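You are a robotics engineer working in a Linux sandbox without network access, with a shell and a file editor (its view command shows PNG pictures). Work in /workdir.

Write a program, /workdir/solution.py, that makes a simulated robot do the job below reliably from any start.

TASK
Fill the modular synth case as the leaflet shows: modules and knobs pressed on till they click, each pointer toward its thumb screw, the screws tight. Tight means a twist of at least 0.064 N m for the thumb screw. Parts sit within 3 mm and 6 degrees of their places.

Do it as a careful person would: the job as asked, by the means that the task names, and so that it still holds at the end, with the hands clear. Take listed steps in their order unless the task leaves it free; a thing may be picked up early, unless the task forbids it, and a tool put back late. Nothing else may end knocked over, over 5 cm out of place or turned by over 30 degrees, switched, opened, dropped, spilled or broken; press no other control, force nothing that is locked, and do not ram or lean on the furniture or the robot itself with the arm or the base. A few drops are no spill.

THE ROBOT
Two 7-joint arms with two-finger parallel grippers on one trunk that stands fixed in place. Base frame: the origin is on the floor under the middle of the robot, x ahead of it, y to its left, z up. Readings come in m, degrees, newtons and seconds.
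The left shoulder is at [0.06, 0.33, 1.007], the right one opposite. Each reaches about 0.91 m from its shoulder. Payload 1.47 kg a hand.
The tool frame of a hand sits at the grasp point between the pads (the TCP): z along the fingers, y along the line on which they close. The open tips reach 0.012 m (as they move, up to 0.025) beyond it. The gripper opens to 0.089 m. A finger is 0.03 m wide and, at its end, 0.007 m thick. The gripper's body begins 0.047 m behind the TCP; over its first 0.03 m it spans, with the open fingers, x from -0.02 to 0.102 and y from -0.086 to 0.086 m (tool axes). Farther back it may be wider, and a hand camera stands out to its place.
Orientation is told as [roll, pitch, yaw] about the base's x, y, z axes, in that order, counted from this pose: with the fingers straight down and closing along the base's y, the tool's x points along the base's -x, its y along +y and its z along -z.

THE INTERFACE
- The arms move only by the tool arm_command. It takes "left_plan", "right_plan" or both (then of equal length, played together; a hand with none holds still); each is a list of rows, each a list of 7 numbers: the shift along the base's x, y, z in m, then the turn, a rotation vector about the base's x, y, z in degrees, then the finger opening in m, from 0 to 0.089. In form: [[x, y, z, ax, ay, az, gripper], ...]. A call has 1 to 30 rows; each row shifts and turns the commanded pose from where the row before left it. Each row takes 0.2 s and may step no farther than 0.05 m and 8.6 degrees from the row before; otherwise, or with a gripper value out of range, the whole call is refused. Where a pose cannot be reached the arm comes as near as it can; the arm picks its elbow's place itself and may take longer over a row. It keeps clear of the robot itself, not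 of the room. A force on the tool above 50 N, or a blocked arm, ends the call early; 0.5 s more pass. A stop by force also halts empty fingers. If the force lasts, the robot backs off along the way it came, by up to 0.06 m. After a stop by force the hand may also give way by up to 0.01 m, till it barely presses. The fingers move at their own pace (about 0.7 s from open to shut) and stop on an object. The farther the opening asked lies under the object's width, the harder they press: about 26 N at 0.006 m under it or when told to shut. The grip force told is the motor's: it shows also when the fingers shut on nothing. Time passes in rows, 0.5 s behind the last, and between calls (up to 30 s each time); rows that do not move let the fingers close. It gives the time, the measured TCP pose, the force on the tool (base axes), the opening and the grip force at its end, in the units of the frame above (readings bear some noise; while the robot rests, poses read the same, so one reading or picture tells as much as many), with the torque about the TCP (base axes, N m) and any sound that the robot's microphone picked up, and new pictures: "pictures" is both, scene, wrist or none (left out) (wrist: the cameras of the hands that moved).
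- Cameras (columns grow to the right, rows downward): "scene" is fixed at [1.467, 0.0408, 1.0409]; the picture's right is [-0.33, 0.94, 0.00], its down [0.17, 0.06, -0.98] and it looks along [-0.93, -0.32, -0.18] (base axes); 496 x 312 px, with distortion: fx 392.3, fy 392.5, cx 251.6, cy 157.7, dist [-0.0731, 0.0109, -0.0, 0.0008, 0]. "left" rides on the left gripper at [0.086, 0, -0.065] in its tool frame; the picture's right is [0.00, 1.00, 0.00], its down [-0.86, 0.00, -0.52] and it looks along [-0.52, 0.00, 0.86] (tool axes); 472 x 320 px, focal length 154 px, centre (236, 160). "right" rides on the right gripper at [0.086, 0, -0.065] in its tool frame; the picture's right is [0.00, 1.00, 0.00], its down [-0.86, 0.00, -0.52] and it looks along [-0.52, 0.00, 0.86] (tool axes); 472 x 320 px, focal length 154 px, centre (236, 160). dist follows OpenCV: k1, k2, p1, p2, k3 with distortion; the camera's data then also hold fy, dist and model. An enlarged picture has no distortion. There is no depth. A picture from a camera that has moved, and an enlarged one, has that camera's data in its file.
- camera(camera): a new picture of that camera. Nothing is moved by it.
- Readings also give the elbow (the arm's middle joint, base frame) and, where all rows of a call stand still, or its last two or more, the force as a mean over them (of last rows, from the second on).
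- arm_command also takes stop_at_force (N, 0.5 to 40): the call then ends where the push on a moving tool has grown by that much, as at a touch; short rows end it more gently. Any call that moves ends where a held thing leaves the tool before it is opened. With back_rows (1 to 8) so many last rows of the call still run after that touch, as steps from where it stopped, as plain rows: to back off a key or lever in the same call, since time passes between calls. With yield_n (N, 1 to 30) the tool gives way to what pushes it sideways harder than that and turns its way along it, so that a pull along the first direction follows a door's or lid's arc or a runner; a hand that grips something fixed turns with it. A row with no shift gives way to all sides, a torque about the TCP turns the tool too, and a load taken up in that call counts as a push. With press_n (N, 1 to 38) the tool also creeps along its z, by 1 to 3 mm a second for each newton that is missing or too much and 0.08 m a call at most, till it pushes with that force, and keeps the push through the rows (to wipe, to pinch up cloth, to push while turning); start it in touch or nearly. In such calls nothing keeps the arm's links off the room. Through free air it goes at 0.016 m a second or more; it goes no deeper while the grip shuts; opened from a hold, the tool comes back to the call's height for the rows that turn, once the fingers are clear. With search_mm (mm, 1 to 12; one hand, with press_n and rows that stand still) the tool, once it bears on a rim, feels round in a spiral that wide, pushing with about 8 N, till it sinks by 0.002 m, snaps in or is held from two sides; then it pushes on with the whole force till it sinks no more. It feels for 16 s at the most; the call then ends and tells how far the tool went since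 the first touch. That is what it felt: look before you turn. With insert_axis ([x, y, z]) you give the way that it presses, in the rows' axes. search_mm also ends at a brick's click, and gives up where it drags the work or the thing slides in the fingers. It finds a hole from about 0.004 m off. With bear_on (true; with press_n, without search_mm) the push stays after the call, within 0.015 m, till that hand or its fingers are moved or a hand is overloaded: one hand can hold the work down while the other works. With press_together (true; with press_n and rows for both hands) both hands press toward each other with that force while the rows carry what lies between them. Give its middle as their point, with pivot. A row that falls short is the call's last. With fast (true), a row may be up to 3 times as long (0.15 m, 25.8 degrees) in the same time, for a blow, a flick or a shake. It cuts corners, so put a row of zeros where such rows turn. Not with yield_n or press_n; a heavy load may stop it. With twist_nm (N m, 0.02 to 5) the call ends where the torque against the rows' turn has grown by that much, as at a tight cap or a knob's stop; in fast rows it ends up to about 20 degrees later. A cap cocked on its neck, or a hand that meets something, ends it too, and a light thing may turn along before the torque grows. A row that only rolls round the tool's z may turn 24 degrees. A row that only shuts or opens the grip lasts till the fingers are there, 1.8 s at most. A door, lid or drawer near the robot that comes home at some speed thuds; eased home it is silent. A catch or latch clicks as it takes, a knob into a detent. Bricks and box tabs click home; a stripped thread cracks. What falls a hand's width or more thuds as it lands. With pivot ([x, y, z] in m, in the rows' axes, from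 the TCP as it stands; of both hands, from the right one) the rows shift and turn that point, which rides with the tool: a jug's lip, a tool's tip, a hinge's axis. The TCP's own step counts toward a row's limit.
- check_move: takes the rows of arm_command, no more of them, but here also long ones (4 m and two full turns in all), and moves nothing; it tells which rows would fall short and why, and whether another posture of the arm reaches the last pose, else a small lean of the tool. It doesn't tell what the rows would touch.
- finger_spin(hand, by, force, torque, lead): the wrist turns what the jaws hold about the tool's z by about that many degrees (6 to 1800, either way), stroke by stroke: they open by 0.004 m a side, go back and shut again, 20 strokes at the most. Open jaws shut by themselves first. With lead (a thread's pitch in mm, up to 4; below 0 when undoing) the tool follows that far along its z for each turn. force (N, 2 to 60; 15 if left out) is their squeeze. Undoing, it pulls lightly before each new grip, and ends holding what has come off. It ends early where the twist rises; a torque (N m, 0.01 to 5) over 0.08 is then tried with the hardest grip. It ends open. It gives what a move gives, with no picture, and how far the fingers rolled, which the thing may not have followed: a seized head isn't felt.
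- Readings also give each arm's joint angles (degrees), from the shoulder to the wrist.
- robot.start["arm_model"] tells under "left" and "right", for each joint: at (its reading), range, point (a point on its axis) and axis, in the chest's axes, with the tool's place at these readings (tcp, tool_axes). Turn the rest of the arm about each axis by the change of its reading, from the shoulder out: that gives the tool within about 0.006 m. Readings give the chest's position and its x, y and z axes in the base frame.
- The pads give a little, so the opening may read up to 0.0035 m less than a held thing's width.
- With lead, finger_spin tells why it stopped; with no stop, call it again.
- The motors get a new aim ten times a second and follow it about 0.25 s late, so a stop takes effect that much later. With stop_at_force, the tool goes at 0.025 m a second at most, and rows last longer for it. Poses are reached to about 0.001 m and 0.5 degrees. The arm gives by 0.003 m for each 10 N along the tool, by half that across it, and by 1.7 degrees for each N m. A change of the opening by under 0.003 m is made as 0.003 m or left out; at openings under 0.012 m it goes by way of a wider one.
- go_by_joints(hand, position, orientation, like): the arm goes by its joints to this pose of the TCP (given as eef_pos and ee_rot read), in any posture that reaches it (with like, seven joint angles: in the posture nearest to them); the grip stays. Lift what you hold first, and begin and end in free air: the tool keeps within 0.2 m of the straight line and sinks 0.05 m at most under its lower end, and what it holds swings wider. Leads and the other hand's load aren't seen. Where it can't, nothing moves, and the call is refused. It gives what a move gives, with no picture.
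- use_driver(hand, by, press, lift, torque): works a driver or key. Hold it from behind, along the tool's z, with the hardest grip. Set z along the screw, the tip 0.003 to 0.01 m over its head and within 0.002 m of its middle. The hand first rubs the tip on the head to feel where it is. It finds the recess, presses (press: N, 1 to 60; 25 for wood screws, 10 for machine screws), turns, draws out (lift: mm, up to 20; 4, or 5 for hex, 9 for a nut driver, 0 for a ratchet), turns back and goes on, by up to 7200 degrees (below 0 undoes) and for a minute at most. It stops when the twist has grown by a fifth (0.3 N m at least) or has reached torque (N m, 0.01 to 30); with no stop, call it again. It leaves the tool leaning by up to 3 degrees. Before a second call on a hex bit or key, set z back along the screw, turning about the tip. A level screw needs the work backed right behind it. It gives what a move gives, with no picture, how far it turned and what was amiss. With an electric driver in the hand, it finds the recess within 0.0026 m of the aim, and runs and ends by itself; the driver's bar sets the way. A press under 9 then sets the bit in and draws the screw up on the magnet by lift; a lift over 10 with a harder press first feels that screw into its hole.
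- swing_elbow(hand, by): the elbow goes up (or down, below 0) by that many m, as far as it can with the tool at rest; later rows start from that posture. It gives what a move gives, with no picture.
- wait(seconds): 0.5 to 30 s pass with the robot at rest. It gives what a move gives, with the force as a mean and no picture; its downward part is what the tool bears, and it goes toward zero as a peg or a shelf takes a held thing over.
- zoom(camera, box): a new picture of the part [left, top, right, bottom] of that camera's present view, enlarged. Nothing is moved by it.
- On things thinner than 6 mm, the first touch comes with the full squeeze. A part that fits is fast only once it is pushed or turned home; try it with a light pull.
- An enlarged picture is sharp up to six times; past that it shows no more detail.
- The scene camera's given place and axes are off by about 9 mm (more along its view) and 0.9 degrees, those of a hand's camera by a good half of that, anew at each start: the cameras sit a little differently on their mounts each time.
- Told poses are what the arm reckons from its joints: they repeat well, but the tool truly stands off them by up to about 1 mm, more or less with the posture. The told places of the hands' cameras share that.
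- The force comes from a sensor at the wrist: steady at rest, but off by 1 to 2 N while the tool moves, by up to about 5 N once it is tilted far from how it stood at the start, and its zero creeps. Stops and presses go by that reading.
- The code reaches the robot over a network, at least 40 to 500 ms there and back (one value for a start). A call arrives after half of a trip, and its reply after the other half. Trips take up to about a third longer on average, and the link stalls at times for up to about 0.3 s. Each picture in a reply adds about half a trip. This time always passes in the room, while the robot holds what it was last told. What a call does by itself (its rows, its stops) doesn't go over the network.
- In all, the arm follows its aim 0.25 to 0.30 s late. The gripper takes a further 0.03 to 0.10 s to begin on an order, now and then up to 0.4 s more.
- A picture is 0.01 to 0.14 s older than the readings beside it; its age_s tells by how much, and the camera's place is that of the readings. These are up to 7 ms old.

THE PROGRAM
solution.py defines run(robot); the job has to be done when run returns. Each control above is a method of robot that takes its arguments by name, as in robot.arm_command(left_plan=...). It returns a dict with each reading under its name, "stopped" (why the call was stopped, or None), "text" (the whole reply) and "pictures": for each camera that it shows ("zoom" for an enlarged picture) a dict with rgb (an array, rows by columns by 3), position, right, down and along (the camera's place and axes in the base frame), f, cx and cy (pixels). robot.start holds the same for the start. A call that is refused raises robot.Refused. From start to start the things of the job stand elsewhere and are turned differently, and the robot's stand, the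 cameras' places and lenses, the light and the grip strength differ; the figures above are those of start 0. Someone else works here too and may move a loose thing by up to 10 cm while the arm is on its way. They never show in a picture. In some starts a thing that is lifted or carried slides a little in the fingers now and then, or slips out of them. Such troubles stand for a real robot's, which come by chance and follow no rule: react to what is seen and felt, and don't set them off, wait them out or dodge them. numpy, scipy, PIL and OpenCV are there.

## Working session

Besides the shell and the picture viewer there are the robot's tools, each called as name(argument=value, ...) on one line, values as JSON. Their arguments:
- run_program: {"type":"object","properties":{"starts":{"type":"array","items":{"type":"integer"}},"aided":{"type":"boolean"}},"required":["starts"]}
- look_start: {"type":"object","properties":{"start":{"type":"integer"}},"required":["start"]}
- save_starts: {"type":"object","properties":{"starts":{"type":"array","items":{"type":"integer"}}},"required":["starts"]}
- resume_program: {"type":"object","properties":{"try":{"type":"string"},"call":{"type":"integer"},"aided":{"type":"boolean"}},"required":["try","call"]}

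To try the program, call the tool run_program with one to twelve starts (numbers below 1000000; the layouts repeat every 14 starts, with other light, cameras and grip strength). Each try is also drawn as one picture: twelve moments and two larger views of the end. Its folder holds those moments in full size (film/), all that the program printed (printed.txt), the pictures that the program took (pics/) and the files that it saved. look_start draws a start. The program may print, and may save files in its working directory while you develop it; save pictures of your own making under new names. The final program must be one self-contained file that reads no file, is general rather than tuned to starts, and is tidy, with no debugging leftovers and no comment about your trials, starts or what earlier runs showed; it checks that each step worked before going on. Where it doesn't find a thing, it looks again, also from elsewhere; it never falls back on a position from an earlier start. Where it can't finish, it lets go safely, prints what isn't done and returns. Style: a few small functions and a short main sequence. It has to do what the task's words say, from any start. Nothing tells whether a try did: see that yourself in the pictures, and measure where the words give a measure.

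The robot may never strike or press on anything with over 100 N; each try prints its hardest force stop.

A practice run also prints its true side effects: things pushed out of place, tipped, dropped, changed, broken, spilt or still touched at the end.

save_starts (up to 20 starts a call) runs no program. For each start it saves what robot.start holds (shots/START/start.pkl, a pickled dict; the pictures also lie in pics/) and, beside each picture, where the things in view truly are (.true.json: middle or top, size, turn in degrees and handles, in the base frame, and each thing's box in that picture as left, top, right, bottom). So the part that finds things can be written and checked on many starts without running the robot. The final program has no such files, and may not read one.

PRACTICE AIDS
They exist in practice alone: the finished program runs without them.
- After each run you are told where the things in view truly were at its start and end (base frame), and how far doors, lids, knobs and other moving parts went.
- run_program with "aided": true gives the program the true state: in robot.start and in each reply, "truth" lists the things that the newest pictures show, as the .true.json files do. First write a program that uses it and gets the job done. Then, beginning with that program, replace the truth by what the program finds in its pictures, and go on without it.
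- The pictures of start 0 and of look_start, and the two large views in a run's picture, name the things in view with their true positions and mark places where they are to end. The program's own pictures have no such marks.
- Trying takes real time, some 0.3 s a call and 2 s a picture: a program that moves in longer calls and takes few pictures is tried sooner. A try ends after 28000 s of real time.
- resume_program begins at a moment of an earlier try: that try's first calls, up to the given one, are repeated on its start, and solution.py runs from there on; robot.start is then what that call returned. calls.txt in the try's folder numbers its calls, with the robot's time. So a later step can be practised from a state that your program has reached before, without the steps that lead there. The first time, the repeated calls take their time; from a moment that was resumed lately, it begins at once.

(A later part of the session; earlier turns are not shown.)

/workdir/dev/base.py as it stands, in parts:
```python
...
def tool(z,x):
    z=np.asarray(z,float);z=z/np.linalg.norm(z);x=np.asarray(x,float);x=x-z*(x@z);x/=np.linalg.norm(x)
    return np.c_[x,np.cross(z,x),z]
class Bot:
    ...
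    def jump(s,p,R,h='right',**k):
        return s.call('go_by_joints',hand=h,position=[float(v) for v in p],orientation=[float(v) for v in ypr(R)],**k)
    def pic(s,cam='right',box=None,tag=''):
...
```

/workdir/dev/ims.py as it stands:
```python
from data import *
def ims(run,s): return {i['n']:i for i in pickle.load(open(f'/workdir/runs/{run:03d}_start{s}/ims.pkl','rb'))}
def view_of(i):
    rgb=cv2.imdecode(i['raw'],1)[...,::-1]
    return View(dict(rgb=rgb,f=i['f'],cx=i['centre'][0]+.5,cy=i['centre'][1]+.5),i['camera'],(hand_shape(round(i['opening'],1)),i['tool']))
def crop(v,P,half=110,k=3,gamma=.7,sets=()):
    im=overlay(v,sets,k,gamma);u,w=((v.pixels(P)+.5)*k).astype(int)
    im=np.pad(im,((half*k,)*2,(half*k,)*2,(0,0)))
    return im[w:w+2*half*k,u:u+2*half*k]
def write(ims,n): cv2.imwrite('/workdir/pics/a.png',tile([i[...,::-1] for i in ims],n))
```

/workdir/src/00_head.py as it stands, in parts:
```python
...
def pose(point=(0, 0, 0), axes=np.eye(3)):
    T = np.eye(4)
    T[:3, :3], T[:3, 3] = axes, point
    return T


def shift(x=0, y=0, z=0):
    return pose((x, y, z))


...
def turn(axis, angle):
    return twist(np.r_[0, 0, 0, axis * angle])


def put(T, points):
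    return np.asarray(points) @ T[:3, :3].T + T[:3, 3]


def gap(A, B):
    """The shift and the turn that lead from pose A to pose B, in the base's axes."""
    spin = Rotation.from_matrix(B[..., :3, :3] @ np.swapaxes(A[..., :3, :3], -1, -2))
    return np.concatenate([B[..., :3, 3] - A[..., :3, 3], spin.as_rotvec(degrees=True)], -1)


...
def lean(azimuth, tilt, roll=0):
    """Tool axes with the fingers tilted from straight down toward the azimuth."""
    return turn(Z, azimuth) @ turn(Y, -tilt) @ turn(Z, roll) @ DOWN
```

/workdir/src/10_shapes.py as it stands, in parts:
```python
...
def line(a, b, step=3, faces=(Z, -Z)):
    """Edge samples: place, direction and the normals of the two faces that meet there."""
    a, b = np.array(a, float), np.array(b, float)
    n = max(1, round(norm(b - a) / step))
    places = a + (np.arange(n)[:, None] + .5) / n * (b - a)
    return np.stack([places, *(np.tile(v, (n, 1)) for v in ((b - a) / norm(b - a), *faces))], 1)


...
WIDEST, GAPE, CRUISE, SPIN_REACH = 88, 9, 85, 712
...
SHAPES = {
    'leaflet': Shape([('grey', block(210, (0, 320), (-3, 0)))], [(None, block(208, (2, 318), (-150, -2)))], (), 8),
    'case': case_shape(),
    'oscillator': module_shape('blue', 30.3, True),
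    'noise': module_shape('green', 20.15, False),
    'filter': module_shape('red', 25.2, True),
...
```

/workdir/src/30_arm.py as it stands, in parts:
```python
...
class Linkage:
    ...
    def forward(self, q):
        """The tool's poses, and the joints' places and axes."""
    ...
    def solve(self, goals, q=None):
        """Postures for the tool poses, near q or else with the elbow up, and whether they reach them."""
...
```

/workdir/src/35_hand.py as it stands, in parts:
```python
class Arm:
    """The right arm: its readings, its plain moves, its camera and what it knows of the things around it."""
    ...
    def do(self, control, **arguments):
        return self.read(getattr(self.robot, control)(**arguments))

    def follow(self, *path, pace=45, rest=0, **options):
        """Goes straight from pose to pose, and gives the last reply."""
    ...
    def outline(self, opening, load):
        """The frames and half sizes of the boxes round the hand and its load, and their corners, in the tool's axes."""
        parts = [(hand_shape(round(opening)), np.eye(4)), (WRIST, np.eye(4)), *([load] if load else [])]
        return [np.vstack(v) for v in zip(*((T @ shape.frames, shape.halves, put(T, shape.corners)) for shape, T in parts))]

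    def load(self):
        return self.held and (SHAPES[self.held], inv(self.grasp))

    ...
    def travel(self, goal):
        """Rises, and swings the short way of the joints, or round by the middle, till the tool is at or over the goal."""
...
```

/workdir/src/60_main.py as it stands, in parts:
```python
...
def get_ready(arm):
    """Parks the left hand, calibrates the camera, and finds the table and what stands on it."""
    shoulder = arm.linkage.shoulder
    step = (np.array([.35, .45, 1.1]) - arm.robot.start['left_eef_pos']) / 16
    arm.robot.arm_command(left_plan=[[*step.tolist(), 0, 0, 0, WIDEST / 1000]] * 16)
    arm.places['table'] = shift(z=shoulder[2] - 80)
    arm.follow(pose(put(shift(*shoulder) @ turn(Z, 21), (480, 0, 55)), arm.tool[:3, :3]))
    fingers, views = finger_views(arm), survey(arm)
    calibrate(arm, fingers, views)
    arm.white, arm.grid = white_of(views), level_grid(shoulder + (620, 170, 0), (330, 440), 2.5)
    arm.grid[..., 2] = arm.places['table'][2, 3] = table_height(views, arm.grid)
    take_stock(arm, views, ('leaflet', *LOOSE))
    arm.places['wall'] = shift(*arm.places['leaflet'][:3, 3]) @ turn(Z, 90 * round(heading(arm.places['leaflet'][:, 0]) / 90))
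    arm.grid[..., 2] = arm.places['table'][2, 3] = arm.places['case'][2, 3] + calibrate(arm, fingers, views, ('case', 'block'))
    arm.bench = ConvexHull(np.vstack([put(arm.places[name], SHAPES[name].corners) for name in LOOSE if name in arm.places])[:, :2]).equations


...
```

View /workdir/pics/a.png

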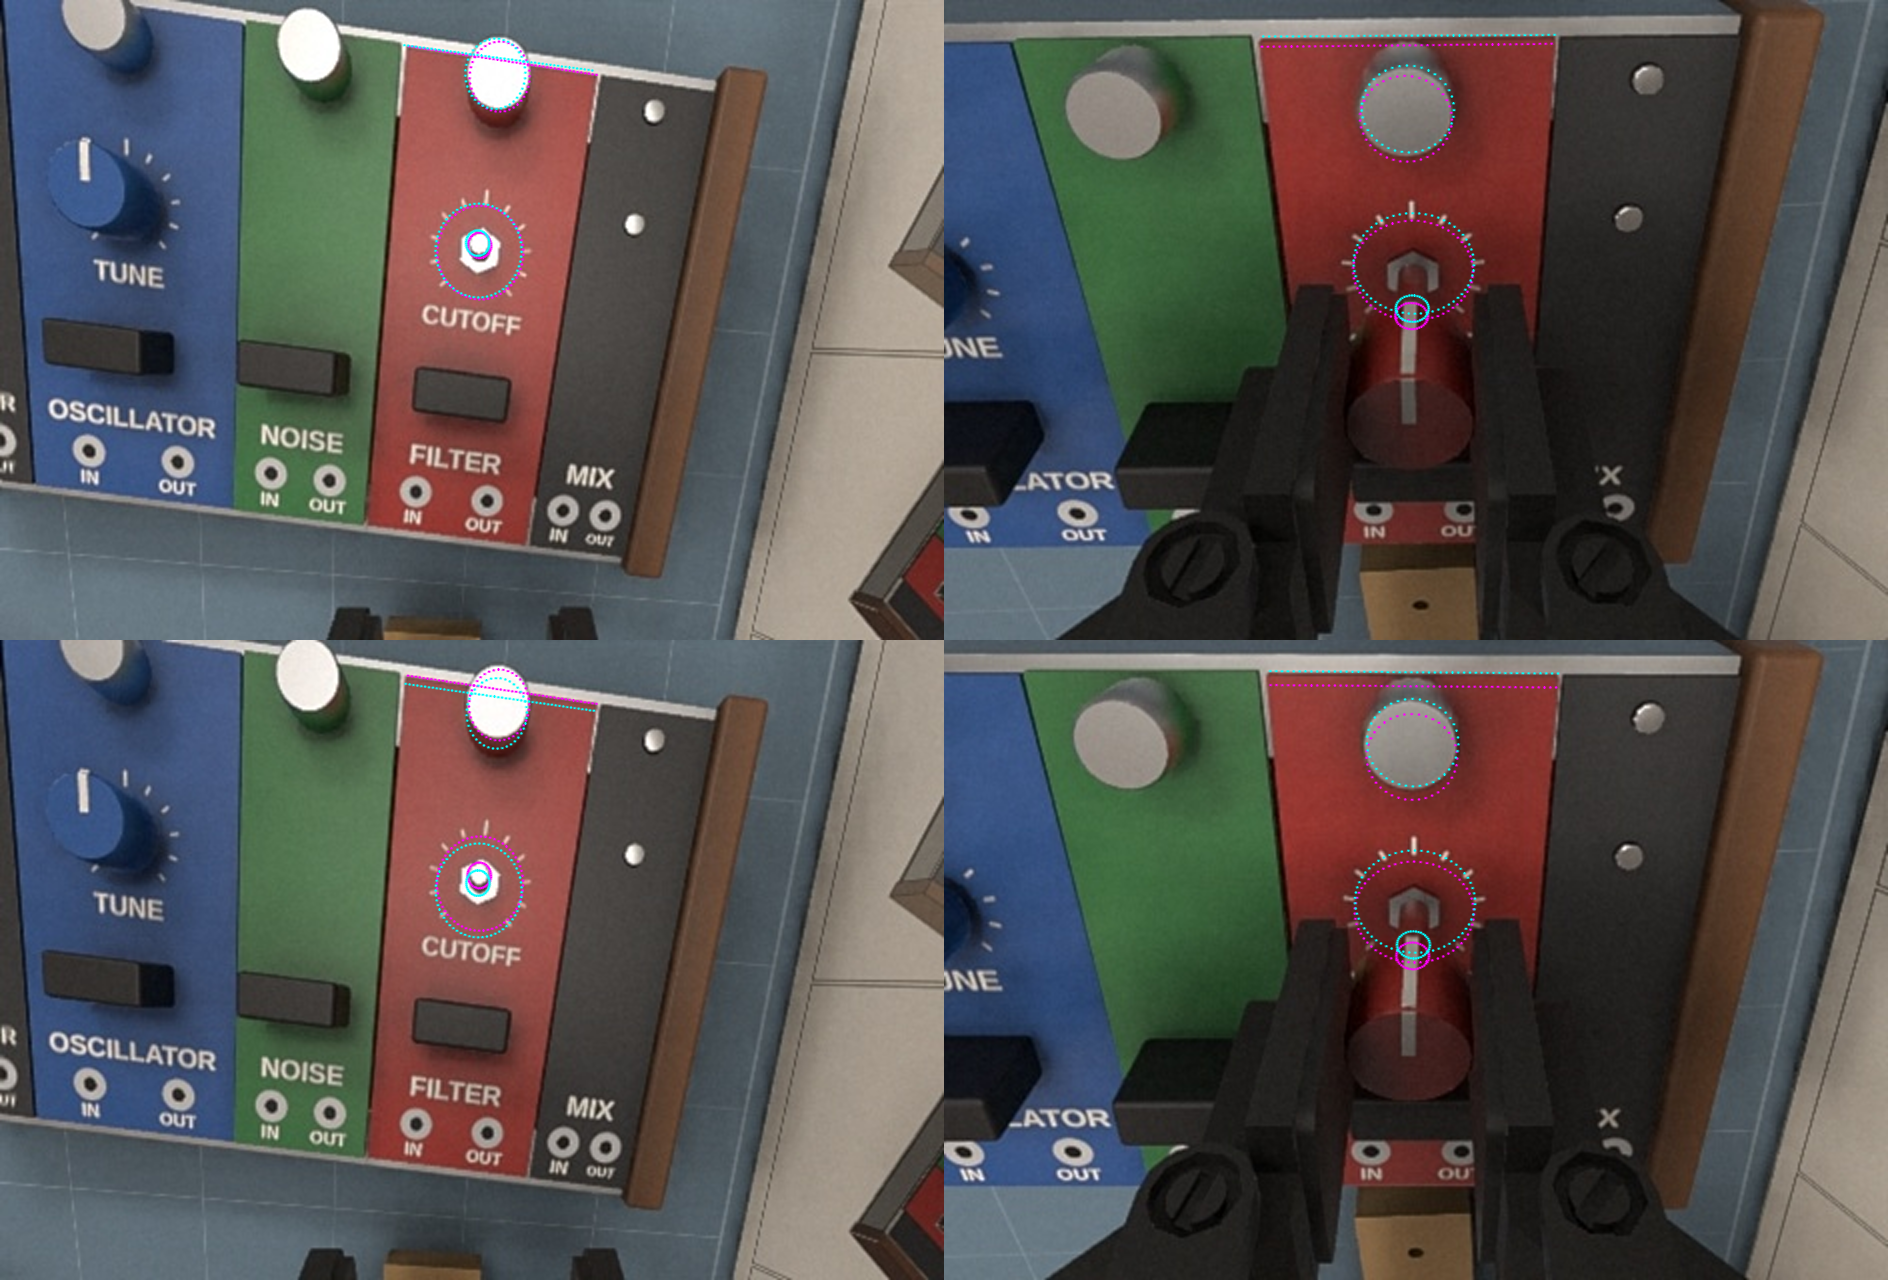

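```bash
cd /workdir; for f in runs/01[4-7]_*/trace.txt; do echo $f; grep -E "held|left the tool|plan " $f | grep -v TROUBLE | sed 's/  */ /g' | awk '/plan/{p=$0; next} {print}' | sed -E 's/\[[0-9]+ t[0-9]+\] //; s/ \[[^]]*\] d / /' | cut -c1-90 | awk '{printf "%s | ", $0; if (NR%2==0) print ""}'; echo; done | head -120
```

```text
runs/014_start1/trace.txt
fit 5 oscillator held 0.90 [ 0. -0.1 0.4 0. -0.3 -0.2] | fit 7 oscillator held 0.89 [-0. -0.1 0.1 0.1 -0.1 -0.1] | 
* arm_command {'press_n': 22, 'search_mm': 4, 'insert_axis': [0, 0, -1]} | stop: stopped i | 
runs/014_start11/trace.txt
fit 5 oscillator held 0.82 [ 0.5 -0.4 -5.1 -0.3 -0.9 -0.2] | fit 7 oscillator held 0.82 [ 0.2 -0. -0.1 0.2 0.1 0.2] | 
* arm_command {'press_n': 22, 'search_mm': 4, 'insert_axis': [0, 0, -1]} | stop: stopped i | fit 12 noise held 0.83 [-0. 0.3 -0.4 0.1 -0.1 -0.2] | 
fit 14 noise held 0.86 [ 0. 0.4 0.1 0.3 -0.1 0.1] | fit 19 filter held 0.80 [ 0.3 -0.1 0.5 -0.3 -0.1 -0.3] | 
fit 21 filter held 0.85 [ 0. -0.1 0.1 -0. 0.1 -0. ] | * arm_command {'press_n': 22, 'search_mm': 4, 'insert_axis': [0, 0, -1]} | stop: stopped i | 

runs/015_start11/trace.txt
fit 5 filter held 0.82 [0.1 0.1 0.5 0.2 0.2 0.2] | fit 7 filter held 0.89 [ 0.1 -0.1 0. 0. 0.1 0.1] | 
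* arm_command {'press_n': 22, 'search_mm': 4, 'insert_axis': [0, 0, -1]} | stop: stopped i | fit 12 screw 1 held 0.83 [ 0.1 -0.1 -0.3 1.3 -1. -0.7] | 
fit 14 screw 1 held 0.84 [ 0.2 0. -0.8 1.8 2.8 -0.3] | 
runs/015_start8/trace.txt
fit 5 filter held 0.92 [ 0.9 -0.2 -2.3 -1.1 -4. -0. ] | fit 7 filter held 0.92 [ 0. -0.1 0.1 -0.2 0. 0.1] | 
fit 12 screw 3 held 0.89 [-0.1 0.1 -2. 4.7 -8. 1.7] | fit 15 screw 3 held 0.79 [ 2.4 -0.2 -3.7 -0.5 -9.8 -0. ] | 
fit 17 screw 3 held 0.83 [ 1.7 0.1 0. 1.2 -13.9 -0.6] | 
runs/016_start11/trace.txt
* arm_command {} | stop: stopped in row 6 : the held thing left the tool | heard: None F [ | <run_path>.Trouble: a move was stopped in row 6 (right hand): the held thing left the tool | 

runs/016_start8/trace.txt
fit 5 filter held 0.90 [-0.1 0.1 0. -0.4 0.2 -0.1] | fit 7 filter held 0.90 [ 0. 0. -0. 0.1 0. -0. ] | 
fit 12 screw 3 held 0.88 [ 0. 0.1 -0.9 0. 0.2 0. ] | fit 15 screw 3 held 0.86 [-0.3 0.1 0.6 -0.1 -0.4 -0.2] | 
fit 17 screw 3 held 0.85 [-0. 0. 0. 0. 0.1 -0.2] | fit 21 screw 3 held 0.90 [-0. 0.1 -0.4 0.1 -0.1 0.2] | 
fit 23 screw 3 held 0.93 [-0. 0. -0. 0.1 0. -0.1] | fit 30 red knob held 0.83 [ 0.7 -0.1 0.3 -0.6 -0. -0.1] | 
fit 32 red knob held 0.88 [ 0.4 -0.1 0.4 -0.1 -0.4 -0.3] | 
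runs/017_start12/trace.txt
fit 5 oscillator held 0.88 [-0.1 -0. 0.1 -0.3 -0.2 0.2] | fit 7 oscillator held 0.88 [-0. -0. -0. -0. 0. 0.] | 
fit 12 noise held 0.90 [ 0.2 0.2 -0.6 -0.7 0.5 0. ] | fit 15 noise held 0.84 [-0.2 -0.1 -0.2 -0.2 0. -0.1] | 
fit 17 noise held 0.85 [-0.2 0.1 0.1 -0. 0. 0.1] | fit 22 filter held 0.98 [-0.1 0.1 -0.6 -0. -0.2 -0.1] | 
fit 24 filter held 0.93 [ 0. 0. 0.1 -0.1 0.1 -0. ] | * arm_command {'press_n': 32, 'search_mm': 3, 'insert_axis': [0, 0, -1]} | stop: stopped i | 
fit 29 screw 1 held 0.86 [ 0.2 0. -0.6 0. -0.3 -0.3] | fit 31 screw 1 held 0.85 [-0. -0. 0. -0. 0. -0.3] | 
fit 35 screw 1 held 0.90 [-0. -0.1 -0.3 -0.3 -0.4 -0.1] | fit 37 screw 1 held 0.90 [ 0. 0. -0. -0. -0. -0.2] | 

runs/017_start13/trace.txt
fit 5 oscillator held 0.75 [ 0.1 -1.5 -3.5 -6.9 -0.5 0.2] | fit 7 oscillator held 0.80 [ 0. 0.2 0.6 0.7 0.1 -0.1] | 
fit 12 noise held 0.91 [-0.5 -0. 0.4 -0.9 -0.1 -0.1] | fit 15 noise held 0.89 [ 0. -1.1 -1.9 -4.8 -0.4 -0. ] | 
fit 17 noise held 0.91 [ 0.1 -0.1 -0.1 -0.3 0.6 0.1] | fit 23 filter held 0.89 [ 0.1 0.1 0.1 -0.1 -1. -0.1] | 
fit 25 filter held 0.88 [-0. 0.1 0. -0.1 -0.2 0. ] | * arm_command {'press_n': 32, 'search_mm': 3, 'insert_axis': [0, 0, -1]} | stop: stopped i | 
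fit 30 screw 1 held 0.90 [-1.1 -0. 0.4 -0.2 1.1 -0.1] | fit 32 screw 1 held 0.88 [ 0.1 0.1 -0.2 0.2 0. -0.1] | 
fit 36 screw 2 held 0.91 [-0.5 -0.3 -0.6 0. -0.1 0.2] | * arm_command {} | stop: stopped in row 11 : the held thing left the tool | heard: thud F  | 
fit 45 screw 2 held 0.90 [-0.5 -0. -0.4 -0.4 0.3 -0.1] | fit 47 screw 2 held 0.93 [-0.1 -0.1 0.2 -0.3 -0.1 -0. ] | 

runs/017_start2/trace.txt
fit 5 oscillator held 0.94 [-0.5 -0.1 0.4 -0. -0. 0.2] | fit 7 oscillator held 0.94 [-0. -0. 0.1 0. -0.1 -0. ] | 
* arm_command {'press_n': 32, 'search_mm': 3, 'insert_axis': [0, 0, -1]} | stop: stopped i | fit 12 noise held 0.88 [-0.7 -0.6 -0.2 0.3 0. -0.5] | 
fit 15 noise held 0.85 [ 0. -0. -0.4 -0.2 0.2 -0. ] | fit 17 noise held 0.89 [-0.2 -0.2 0.2 0.1 0.1 0.2] | 
* arm_command {'press_n': 32, 'search_mm': 3, 'insert_axis': [0, 0, -1]} | stop: stopped i | fit 22 filter held 0.90 [-0.3 0. -0.8 -0.1 -0.3 0.1] | 
fit 24 filter held 0.88 [ 0. -0.1 0. 0.1 -0.1 0. ] | * arm_command {'press_n': 32, 'search_mm': 3, 'insert_axis': [0, 0, -1]} | stop: stopped i | 
fit 29 screw 1 held 0.85 [-0. -0.1 -0.5 -0.4 0.1 0.4] | fit 31 screw 1 held 0.88 [ 0. -0. -0.2 0.2 -0.1 0.3] | 
fit 35 screw 2 held 0.87 [ 0.1 -0.1 -0.7 0. -0.3 0.3] | fit 37 screw 2 held 0.87 [-0.1 0. 0.2 0.1 -0.1 0.2] | 
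fit 41 screw 3 held 0.85 [-1. -0.1 -0.5 0.1 1.4 0.4] | fit 43 screw 3 held 0.86 [-0.1 -0.1 0.2 -0.3 -0.1 0.1] | 
fit 50 screw 1 held 0.89 [ 0.5 0. -0.2 -0.3 0.4 -0.5] | fit 52 screw 1 held 0.87 [-0.1 -0. -0.1 -0.3 0.2 1. ] | 
* arm_command {'press_n': 8, 'search_mm': 3, 'insert_axis': [0, 0, -1]} | stop: stopped in | fit 57 screw 2 held 0.89 [-0.2 -0.1 0.4 -0.3 0.6 0.6] | 
fit 59 screw 2 held 0.90 [-0.2 -0. -0.2 -0.1 0.2 -0.4] | * arm_command {'press_n': 8, 'search_mm': 3, 'insert_axis': [0, 0, -1]} | stop: stopped in | 
fit 64 screw 3 held 0.91 [ 0.2 -0. -0.3 -0.1 0.4 1.1] | fit 66 screw 3 held 0.92 [-0.1 0. -0. 0.1 0.3 0.5] | 
fit 71 blue knob held 0.92 [-1.1 -1.3 -0.9 -1.5 1.4 -0.5] | fit 73 blue knob held 0.92 [-0.1 -0.1 -0.2 -0. -0.1 -0.5] | 
fit 78 red knob held 0.72 [-0.3 -1.9 -0.6 -1.2 0.8 0. ] | fit 80 red knob held 0.72 [-0. -0. 0. -0.1 0.2 -0.1] | 
* arm_command {'press_n': 32, 'search_mm': 3, 'insert_axis': [0, 0, -1]} | stop: stopped i | 
runs/017_start7/trace.txt
* arm_command {} | stop: stopped in row 1 : the held thing left the tool | heard: thud F [ | fit 8 oscillator held 0.89 [-0.5 0.1 0.5 0.1 -0.3 -0.2] | 
fit 10 oscillator held 0.92 [ 0. -0. -0.1 0.1 0. -0. ] | fit 15 noise held 0.86 [ 0.6 -0.4 0.6 -0. -0.1 -0.6] | 
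fit 18 noise held 0.85 [ 0.4 -0. -0.1 -0.4 0.6 -0.2] | fit 20 noise held 0.85 [ 0.2 -0. 0.1 -0.1 0.1 0. ] | 
fit 25 filter held 0.84 [ 0.1 0.2 -4.4 0.9 0.2 -0.1] | fit 27 filter held 0.84 [-0. 0. 0.1 0. 0. 0.1] | 
fit 32 screw 1 held 0.87 [-0.4 -0. -0.8 0.2 0.3 0.3] | fit 34 screw 1 held 0.87 [ 0. 0. -0. 0.1 -0. 0.4] | 
fit 38 screw 2 held 0.88 [ 0.2 -0. 0.3 -0. -0.4 0.2] | fit 40 screw 2 held 0.88 [-1. -0.1 0.3 0. 0.4 0.4] | 
fit 44 screw 3 held 0.87 [ 0. 0.2 0.2 0.1 -0.1 -0.2] | fit 46 screw 3 held 0.86 [ 0. -0. -0.2 0.2 -0.1 -0. ] | 
fit 50 red knob held 0.80 [-2. -1.1 -1.6 -0.2 1.2 1. ] | fit 56 screw 1 held 0.91 [ 0.7 0.2 -0.4 0.2 0.4 -0.8] | 
fit 58 screw 1 held 0.88 [ 0. 0. 0. -0. -0.1 -0.4] | * arm_command {'press_n': 8, 'search_mm': 3, 'insert_axis': [0, 0, -1]} | stop: stopped in | 
fit 63 screw 2 held 0.88 [ 0.2 0.1 0.5 -0.1 0.2 -0.5] | fit 65 screw 2 held 0.90 [-0.1 -0.1 -0.1 -0.2 -0. 0.6] | 
* arm_command {'press_n': 8, 'search_mm': 3, 'insert_axis': [0, 0, -1]} | stop: stopped in | fit 70 screw 3 held 0.88 [-0.1 -0. 0.3 0. -0.1 -0.5] | 
fit 72 screw 3 held 0.89 [-0.1 -0. -0.1 -0.1 -0. 0.6] | * arm_command {'press_n': 8, 'search_mm': 3, 'insert_axis': [0, 0, -1]} | stop: stopped in | 
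fit 77 blue knob held 0.89 [-0.4 0.2 -0.5 0.4 0.5 0.9] | fit 79 blue knob held 0.92 [-0.3 0.1 -0.2 0.3 0.5 0.9] | 
fit 84 red knob held 0.89 [-1.3 0.1 -0.3 0.3 1. 0.2] | fit 86 red knob held 0.91 [ 3.3 -0.2 2.9 0.3 3.8 -0. ] | 
* arm_command {'press_n': 32, 'search_mm': 3, 'insert_axis': [0, 0, -1]} | stop: stopped i | fit 90 red knob held 0.90 [-0.5 0.1 0.9 0.3 3. -0.5] | 
fit 92 red knob held 0.89 [ 0.8 -0. 0.1 -0.1 -3. -0.3] | * arm_command {'press_n': 32, 'search_mm': 3, 'insert_axis': [0, 0, -1]} | stop: stopped i | 
* arm_command {} | stop: stopped in row 5 : the held thing left the tool | heard: None F [ | 
```

```bash
cd /workdir; for s in 2 7 12 13; do echo "== $s"; awk '/ stand screw 1/{f=1} /bring_case/{f=0} f' runs/017_start$s/trace.txt | grep -E "plan |let_go|locate|TROUBLE" | sed 's/  */ /g' | sed -E 's/ t[0-9]+\]/]/' | cut -c1-100 | head -22; done; python - <<'E'
import pickle,numpy as np
s=pickle.load(open('/workdir/shots/0/start.pkl','rb'))
m=s['arm_model']['right']
for k,v in m.items(): print(k,np.round(v,3).tolist() if not isinstance(v,str) else v)
E
```

```text
== 2
[130] locate block q [ 11. 25. 7. 104. -5. 36. 4.]
[132] locate screw 1 q [ 8. -9. 6. 154. 2. 20. -2.]
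[134] plan screw 1 w16 c0.61 t10@150 > t75@-75 block [ 555.5 -205. 769.2] True 0.5s
[151] let_go q [ 57. 56. -23. 94. -46. 79. 143.]
[155] locate block q [ 59. 45. -25. 99. -48. 83. 138.]
[157] locate screw 2 q [ 29. -10. -17. 154. -8. 20. 6.]
[159] plan screw 2 w16 c0.61 t10@21 > t75@-0 block [ 506.7 -222. 769.3] True 0.5s
[176] let_go q [105. 103. -53. 155. 23. -55. 97.]
[180] locate block q [103. 92. -68. 162. 6. -60. 94.]
[182] locate screw 3 q [ 157. 11. -142. 153. 17. 22. -12.]
[184] plan screw 3 w16 c0.61 t10@-83 > t75@0 block [ 470.7 -221.8 769.4] True 0.5s
[201] let_go q [ 91. 84. -38. 155. 42. -68. 68.]
== 7
[149] locate block q [ 24. 29. -24. 100. 18. 39. -11.]
[151] locate screw 1 q [ 28. -11. -22. 155. -11. 21. 8.]
[153] plan screw 1 w16 c0.61 t10@-78 > t75@0 block [ 544. -272.1 769.9] True 0.5s
[169] let_go q [ 50. 69. -32. 143. 23. -85. 39.]
[173] locate block q [ 55. 52. -40. 154. 16. -80. 35.]
[175] locate screw 2 q [ 134. 18. -122. 153. 34. 25. -24.]
[177] plan screw 2 w16 c0.61 t10@16 > t75@0 block [ 508.3 -272.1 769.9] True 0.5s
[193] let_go q [ 57. 73. -34. 149. 28. -87. 48.]
[197] locate block q [ 63. 56. -44. 160. 18. -83. 43.]
[199] locate screw 3 q [ 138. 16. -127. 154. 29. 24. -20.]
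[201] plan screw 3 w16 c0.61 t10@-44 > t75@-90 block [ 490.4 -254.4 769.8] True 0.5s
[219] let_go q [ 93. 89. -68. 104. 14. 74. 109.]
== 12
[133] locate block q [ 7. 47. 19. 81. -27. 26. 16.]
[135] locate screw 1 q [ -8. -7. 27. 151. 8. 20. -6.]
[137] plan screw 1 w16 c0.61 t10@-10 > t75@15 block [ 544.4 -176.6 770.3] True 0.5s
[158] !! TROUBLE the screw 1 did not get into the block
[163] let_go q [ 13. 27. 20. 126. -13. 20. 161.]
[167] let_go q [ 9. 15. 25. 125. -4. 32. 156.]
[170] locate block q [ 8. 12. 26. 124. -2. 36. 155.]
[172] locate screw 1 q [ -2. -7. 22. 151. 6. 20. -5.]
[174] plan screw 1 w16 c0.61 t10@60 > t75@15 block [ 544.2 -176.1 770.1] True 0.1s
[189] let_go q [ 82. 93. -55. 142. 18. -78. 75.]
[193] locate block q [ 84. 84. -67. 150. 4. -79. 76.]
[195] locate screw 2 q [ 152. 9. -131. 150. 17. 21. -13.]
[197] plan screw 2 w16 c0.61 t10@138 > t75@15 block [ 508.1 -176.4 770.3] True 0.5s
[198] !! TROUBLE a move was stopped in row 19 (right hand): the arm was blocked (forearm on somethin
[199] let_go q [ 158. -34. -138. 91. -32. 65. 61.]
[202] locate block q [ 155. -34. -133. 89. -33. 69. 62.]
[202] !! TROUBLE there is no free way
[203] let_go q [ 155. -34. -133. 89. -33. 69. 62.]
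[206] locate block q [ 155. -33. -132. 86. -32. 72. 60.]
[206] !! TROUBLE there is no free way
[207] let_go q [ 155. -33. -132. 86. -32. 72. 60.]
[210] locate block q [ 155. -32. -131. 84. -32. 76. 60.]
== 13
[131] locate block q [ 21. 36. -18. 88. 15. 43. -8.]
[133] locate screw 1 q [ 24. -11. -18. 155. -9. 21. 6.]
[135] plan screw 1 w16 c0.61 t10@-158 > t75@0 block [ 543.7 -272. 769.9] True 0.5s
[152] let_go q [ 58. 76. -38. 143. 25. -84. 49.]
[156] locate block q [ 63. 60. -49. 154. 15. -80. 46.]
[158] locate screw 2 q [ 147. 14. -137. 154. 23. 22. -17.]
[160] plan screw 2 w16 c1.00 t0@126 > t0@0 table [532.3 -59.3 754.3] False 6.4s
[174] let_go q [ 162. -49. -126. 107. -51. 52. 32.]
[178] locate screw 2 q [ 157. -42. -117. 106. -44. 60. 28.]
[180] plan screw 2 w16 c0.61 t10@-150 > t75@-0 block [ 507.8 -271.8 769.8] True 0.1s
[191] !! TROUBLE a move was stopped in row 11 (right hand): the held thing left the tool; the comman
[192] let_go q [135. -22. -92. 111. -41. 30. 48.]
[195] locate block q [133. -22. -89. 108. -39. 34. 46.]
[196] !! TROUBLE a move was stopped in row 17 (right hand): the arm was blocked; the commanded pose 
[197] let_go q [ 84. -35. -72. 144. -57. 39. 43.]
[200] locate block q [ 82. -36. -66. 143. -54. 43. 41.]
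[201] !! TROUBLE a move was stopped in row 1 (right hand): the arm was blocked (forearm on something
[202] let_go q [ 80. -33. -64. 143. -51. 41. 39.]
[205] locate block q [ 78. -36. -60. 141. -49. 46. 38.]
[206] !! TROUBLE a move was stopped in row 4 (right hand): the arm was blocked (forearm on something
[207] let_go q [ 73. -36. -54. 143. -48. 46. 36.]
[210] locate block q [ 72. -37. -51. 141. -45. 50. 35.]
at [-62.61, -31.68, 28.21, 121.53, 14.36, 87.05, 141.15]
range [[-175.0, 175.0], [-116.0, 118.0], [-175.0, 175.0], [-3.0, 181.0], [-175.0, 175.0], [-95.0, 178.0], [-175.0, 175.0]]
point [[0.06, -0.33, 0.0], [0.06, -0.33, 0.0], [-0.011, -0.193, 0.249], [0.029, -0.217, 0.274], [0.311, -0.419, 0.331], [0.311, -0.419, 0.331], [0.37, -0.466, 0.234]]
axis [[0.0, 0.0, 1.0], [0.888, 0.46, 0.0], [-0.242, 0.466, 0.851], [0.597, 0.763, -0.248], [0.778, -0.626, -0.05], [0.627, 0.779, -0.0], [0.0, -0.001, -1.0]]Traceback (most recent call last):
  File "<stdin>", line 4, in <module>
    return _wrapfunc(a, 'round', decimals=decimals, out=out)
    return _wrapit(obj, method, *args, **kwds)
    result = getattr(arr, method)(*args, **kwds)
numpy._core._exceptions._UFuncOutputCastingError: Cannot cast ufunc 'multiply' output from dtype('float64') to dtype('bool') with casting rule 'same_kind'
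```

View /workdir/start0/pics/000_scene.png

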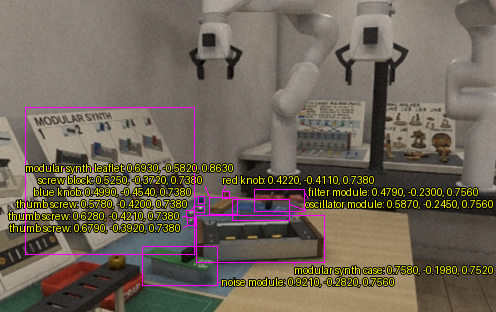

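```bash
cd /workdir; cat build.sh; cat > dev/e10.py <<'E'


import pickle
np.set_printoptions(precision=0, suppress=True, linewidth=220)
def by_joints(arm, T, q):
    rot = Rotation.from_matrix(T[:3, :3] * (-1, 1, -1)).as_euler('xyz', degrees=True)
    t = arm.clock
    try:
        r = arm.do('go_by_joints', hand='right', position=(T[:3, 3] / 1000).tolist(), orientation=rot.tolist(), like=q.tolist())
        arm.clock = r['clock']
        print('  joints', q, '->', arm.joints, f'{r["clock"] - t:.1f}s', r['stopped'], gap(arm.tool, T).round(1).tolist(), r['text'][:150].replace('\n', ' '))
    except arm.robot.Refused as e:
        print('  refused', e)

def run(robot):
    arm = Arm(robot); arm.clock = 0
    shoulder = arm.linkage.shoulder
    step = (np.array([.35, .45, 1.1]) - arm.robot.start['left_eef_pos']) / 16
    arm.robot.arm_command(left_plan=[[*step.tolist(), 0, 0, 0, WIDEST / 1000]] * 16)
    arm.places['table'] = shift(z=730)
    arm.follow(pose(put(shift(*shoulder) @ turn(Z, 21), (480, 0, 55)), arm.tool[:3, :3]))
    home = shift(525, -200, 900) @ lean(15, 0)
    arm.travel(home); arm.clock = arm.follow(rest=1)['clock']
    print('home', arm.joints, arm.linkage.solve(home[None])[0])
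    by_joints(arm, home, arm.linkage.solve(home[None])[0][0])
    log = []
    for az, roll in ((-90, 0), (-60, 0), (-45, 0), (-30, 0)):
        T = shift(525, -200, 900) @ lean(az, 75, roll)
        (q,), ok = arm.linkage.solve(T[None])
        if q[5] < 0:
            (q,), ok = arm.linkage.solve(T[None], q * (1, 1, 1, 1, 1, -1, 1) + (0, 0, 0, 0, -180, 0, 180))
        print(az, 'plan', q, ok)
        t = np.linspace(0, 1, 17)[:, None]
        qs = arm.joints + t * (q - arm.joints)
        for P, qq in zip(arm.linkage.forward(qs)[0][1:], qs[1:]):
            r = arm.follow(P); log.append((az, qq, arm.joints, arm.tool))
        arm.clock = arm.follow(T, rest=2)['clock']
        print('  by rows', arm.joints, gap(arm.tool, T))
        by_joints(arm, T, q)
        arm.follow(shift(z=-60) @ T, pace=8, rest=2); print('  down', arm.joints)
        arm.follow(rest=20); print('  rest', arm.joints)
        arm.clock = arm.follow(T, pace=8, rest=2)['clock']; print('  up', arm.joints)
        by_joints(arm, home, arm.linkage.solve(home[None])[0][0])
    pickle.dump(log, open('log.pkl', 'wb'))
E
./build.sh dev/e10.py
```

```text
#!/bin/bash
# usage: build.sh extra files...
cat src/*.py "$@" > solution.py
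```

run_program(starts=[2])

```text
start 2: the program ran to its end; ended at 155 s after 93 calls; force stops 0; side effects: none; picture: runs/018_start2/film.png
truly, at the start (base frame, m): modular synth case middle [0.776, -0.121, 0.752], turned -180.0 degrees; oscillator module middle [0.617, 0.033, 0.756], turned -167.0 degrees; noise module middle [0.74, -0.263, 0.75], turned 90.0 degrees; filter module middle [0.502, 0.093, 0.756], turned -146.0 degrees; thumb screw middle [0.502, -0.28, 0.738], turned 21.0 degrees; thumb screw middle [0.606, -0.133, 0.738], turned -29.0 degrees; thumb screw middle [0.44, -0.231, 0.738], turned 97.0 degrees; blue knob middle [0.608, -0.268, 0.738], turned 128.0 degrees; red knob middle [0.57, -0.082, 0.738], turned 95.0 degrees; screw block middle [0.525, -0.222, 0.738], turned 180.0 degrees; modular synth leaflet middle [0.708, -0.43, 0.863], turned 179.0 degrees
truly, at the end (base frame, m): modular synth case middle [0.776, -0.121, 0.752], turned -180.0 degrees; oscillator module middle [0.617, 0.033, 0.756], turned -167.0 degrees; noise module middle [0.74, -0.263, 0.75], turned 90.0 degrees; filter module middle [0.502, 0.093, 0.756], turned -146.0 degrees; thumb screw middle [0.502, -0.28, 0.738], turned 21.0 degrees; thumb screw middle [0.606, -0.133, 0.738], turned -29.0 degrees; thumb screw middle [0.44, -0.231, 0.738], turned 97.0 degrees; blue knob middle [0.608, -0.268, 0.738], turned 128.0 degrees; red knob middle [0.57, -0.082, 0.738], turned 95.0 degrees; screw block middle [0.525, -0.222, 0.738], turned 180.0 degrees; modular synth leaflet middle [0.708, -0.43, 0.863], turned 179.0 degrees
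0 plan [ 46.  24.  -3. 119. -69.  85. 144.] [ True]
  by rows [ 48.  24.  -5. 119. -69.  84. 144.] [-0.  0.  0.  0. -0. -0.]
  joints [ 46.  24.  -3. 119. -69.  85. 144.] -> [ 46.  24.  -3. 119. -70.  85. 144.] 1.2s None [-0.4, 0.5, 0.2, -0.2, 0.1, -0.1] clock: 71.0 left_eef_pos: [0.3501, 0.45, 1.1002] left_ee_rot: [0.1, 0.0, 0.0] left_contact_force: [0.2, -0.1, 0.0] left_torque: [0.03, 0.02, 0.0] left
  down [ 46.  33.  -3. 117. -70.  82. 150.]
  rest [ 46.  33.  -3. 117. -70.  82. 150.]
  up [ 46.  25.  -3. 119. -69.  85. 144.]
  joints [ 16.   7.  -0. 120.  -0.  53.   1.] -> [ 14.   7.   2. 120.  -0.  53.   1.] 3.8s None [0.3, 0.0, -0.4, 0.2, 0.1, -0.1] clock: 85.3 left_eef_pos: [0.3501, 0.4501, 1.1002] left_ee_rot: [0.0, 0.1, 0.0] left_contact_force: [-0.3, -0.1, -0.3] left_torque: [0.03, -0.06, 0.0]
-45 plan [ 45.  16.  -2. 132. -83.  76. 147.] [ True]
  by rows [ 42.  16.   0. 132. -84.  76. 147.] [ 0.  0.  0.  0.  0. -0.]
  joints [ 45.  16.  -2. 132. -83.  76. 147.] -> [ 42.  16.   0. 132. -84.  76. 147.] 1.1s None [0.2, 0.3, 0.2, 0.2, 0.1, -0.2] clock: 105.5 left_eef_pos: [0.3501, 0.4501, 1.1002] left_ee_rot: [0.1, 0.0, 0.0] left_contact_force: [-0.1, 0.1, -0.1] left_torque: [-0.01, -0.02, 0.0
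  down [ 42.  26.   0. 129. -85.  75. 154.]
  rest [ 42.  26.   0. 129. -85.  75. 154.]
  up [ 42.  16.   0. 132. -84.  76. 147.]
  joints [ 16.   7.  -0. 120.  -0.  53.   1.] -> [ 12.   7.   4. 120.  -1.  53.   1.] 3.8s None [0.2, -0.2, -0.2, 0.3, 0.1, -0.1] clock: 119.8 left_eef_pos: [0.35, 0.4501, 1.1002] left_ee_rot: [0.1, 0.0, 0.0] left_contact_force: [-0.3, 0.0, -0.3] left_torque: [0.0, -0.05, 0.0] le
-30 plan [  41.    8.   -2.  143. -101.   67.  150.] [ True]
  by rows [  34.    8.    5.  143. -101.   68.  150.] [ 0.  0.  0.  0.  0. -0.]
  joints [  41.    8.   -2.  143. -101.   67.  150.] -> [  40.    8.   -1.  143. -101.   67.  150.] 1.1s None [0.1, 0.2, 0.1, 0.1, 0.2, -0.0] clock: 140.8 left_eef_pos: [0.3501, 0.4501, 1.1002] left_ee_rot: [0.0, 0.1, 0.0] left_contact_force: [-0.4, -0.3, -0.5] left_torque: [0.04, -0.07, 0.0
  down [  40.   19.   -0.  140. -104.   69.  160.]
  rest [  40.   19.   -0.  140. -104.   69.  160.]
  up [  39.    8.    0.  143. -101.   66.  150.]
  joints [ 16.   7.  -0. 120.  -0.  53.   1.] -> [ 16.   7.  -0. 120.  -0.  53.   1.] 3.9s None [-0.4, 0.0, -0.1, 0.3, -0.2, -0.1] clock: 155.2 left_eef_pos: [0.3501, 0.4501, 1.1002] left_ee_rot: [0.1, 0.0, 0.0] left_contact_force: [-0.2, -0.1, -0.4] left_torque: [0.03, -0.04, 0.0
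```

```bash
cd /workdir; cut -c1-130 runs/018_start2/printed.txt | head -12; python - <<'E'
import pickle,numpy as np
np.set_printoptions(precision=0,suppress=True,linewidth=200)
L=pickle.load(open('/workdir/runs/018_start2/log.pkl','rb'))
for az,q,r,T in L[0:16:2]+L[48::2]: print(az,q,r)
E
```

```text
home [ 52.   8. -37. 120.   6.  53.  -4.] [[ 16.   7.  -0. 120.  -0.  53.   1.]]
  joints [ 16.   7.  -0. 120.  -0.  53.   1.] -> [ 14.   7.   1. 120.  -0.  53.   1.] 1.8s None [0.0, 0.1, -0.3, 0.2, 0.1, -0.1] c
-90 plan [ 43.  43.  -4.  88. -49. 106. 142.] [ True]
  by rows [ 54.  44. -18.  89. -42. 101. 137.] [ 0. -0.  1.  0. -0.  0.]
  joints [ 43.  43.  -4.  88. -49. 106. 142.] -> [ 44.  43.  -4.  88. -49. 106. 141.] 1.3s None [0.3, 0.1, -0.1, 0.2, -0.0, -0.0] 
  down [ 43.  49.  -4.  87. -47. 102. 145.]
  rest [ 43.  49.  -4.  87. -47. 102. 145.]
  up [ 44.  43.  -5.  88. -48. 106. 141.]
  joints [ 16.   7.  -0. 120.  -0.  53.   1.] -> [ 14.   7.   2. 120.  -0.  53.   1.] 3.8s None [-0.1, -0.2, 0.1, 0.0, -0.1, 0.1] 
-60 plan [ 46.  24.  -3. 119. -69.  85. 144.] [ True]
  by rows [ 48.  24.  -5. 119. -69.  84. 144.] [-0.  0.  0.  0. -0. -0.]
  joints [ 46.  24.  -3. 119. -69.  85. 144.] -> [ 46.  24.  -3. 119. -70.  85. 144.] 1.2s None [-0.4, 0.5, 0.2, -0.2, 0.1, -0.1] 
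-90 [ 16.   9.   1. 118.  -3.  56.  10.] [ 16.   9.   1. 118.  -4.  56.  10.]
-90 [ 20.  13.   0. 114. -10.  63.  27.] [ 20.  14.   0. 114.  -9.  63.  27.]
-90 [ 23.  18.  -0. 110. -16.  70.  45.] [ 24.  18.  -1. 110. -15.  70.  44.]
-90 [ 27.  22.  -1. 106. -22.  76.  62.] [ 29.  23.  -3. 106. -21.  76.  62.]
-90 [ 30.  27.  -1. 102. -28.  83.  80.] [ 34.  27.  -6. 102. -26.  82.  79.]
-90 [ 34.  31.  -2.  98. -34.  90.  98.] [ 40.  32.  -9.  98. -31.  88.  96.]
-90 [ 37.  36.  -3.  94. -40.  96. 115.] [ 45.  37. -12.  94. -36.  94. 112.]
-90 [ 41.  40.  -3.  90. -46. 103. 133.] [ 51.  41. -16.  91. -40.  99. 129.]
-30 [ 14.   7.   3. 122.  -7.  54.  11.] [ 14.   7.   3. 122.  -7.  54.  10.]
-30 [ 18.   7.   3. 124. -20.  56.  29.] [ 17.   7.   3. 124. -20.  56.  29.]
-30 [ 21.   7.   2. 127. -32.  57.  48.] [ 21.   7.   2. 127. -32.  57.  48.]
-30 [ 25.   7.   1. 130. -45.  59.  67.] [ 24.   8.   2. 130. -45.  59.  67.]
-30 [ 28.   8.   1. 133. -57.  61.  85.] [ 27.   8.   2. 133. -57.  61.  86.]
-30 [ 32.   8.   0. 136. -70.  62. 104.] [ 29.   8.   3. 136. -70.  62. 104.]
-30 [ 36.   8.  -1. 138. -82.  64. 122.] [ 32.   8.   3. 138. -82.  65. 122.]
-30 [ 39.   8.  -1. 141. -95.  66. 141.] [ 34.   8.   4. 141. -95.  67. 141.]
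```

```bash
cd /workdir; cat > dev/t.py <<'E'
from ims import *
out=[]
for s,ns in ((2,(70,71,77,78)),(7,(76,77,83,84))):
    I=ims(17,s)
    for n in ns:
        i=I[n];v=view_of(i);T=i['T'] if not i['held'] else i['tool']@inv(i['grasp'])
        S=SHAPES[i['name']]
        P=put(T,outline(S,T,v.camera[:3,3],[v.hand])[:,0])
        side=put(T,np.vstack([line((x,10.1,.5),(x,9.4,16.5),1)[:,0] for x in(-.85,.85)]))
        im=crop(v,put(T,S.middle),115,2,.5,[P,side]);out.append(im)
write(out,4)
E
python dev/t.py
```

```text
(no output)
```

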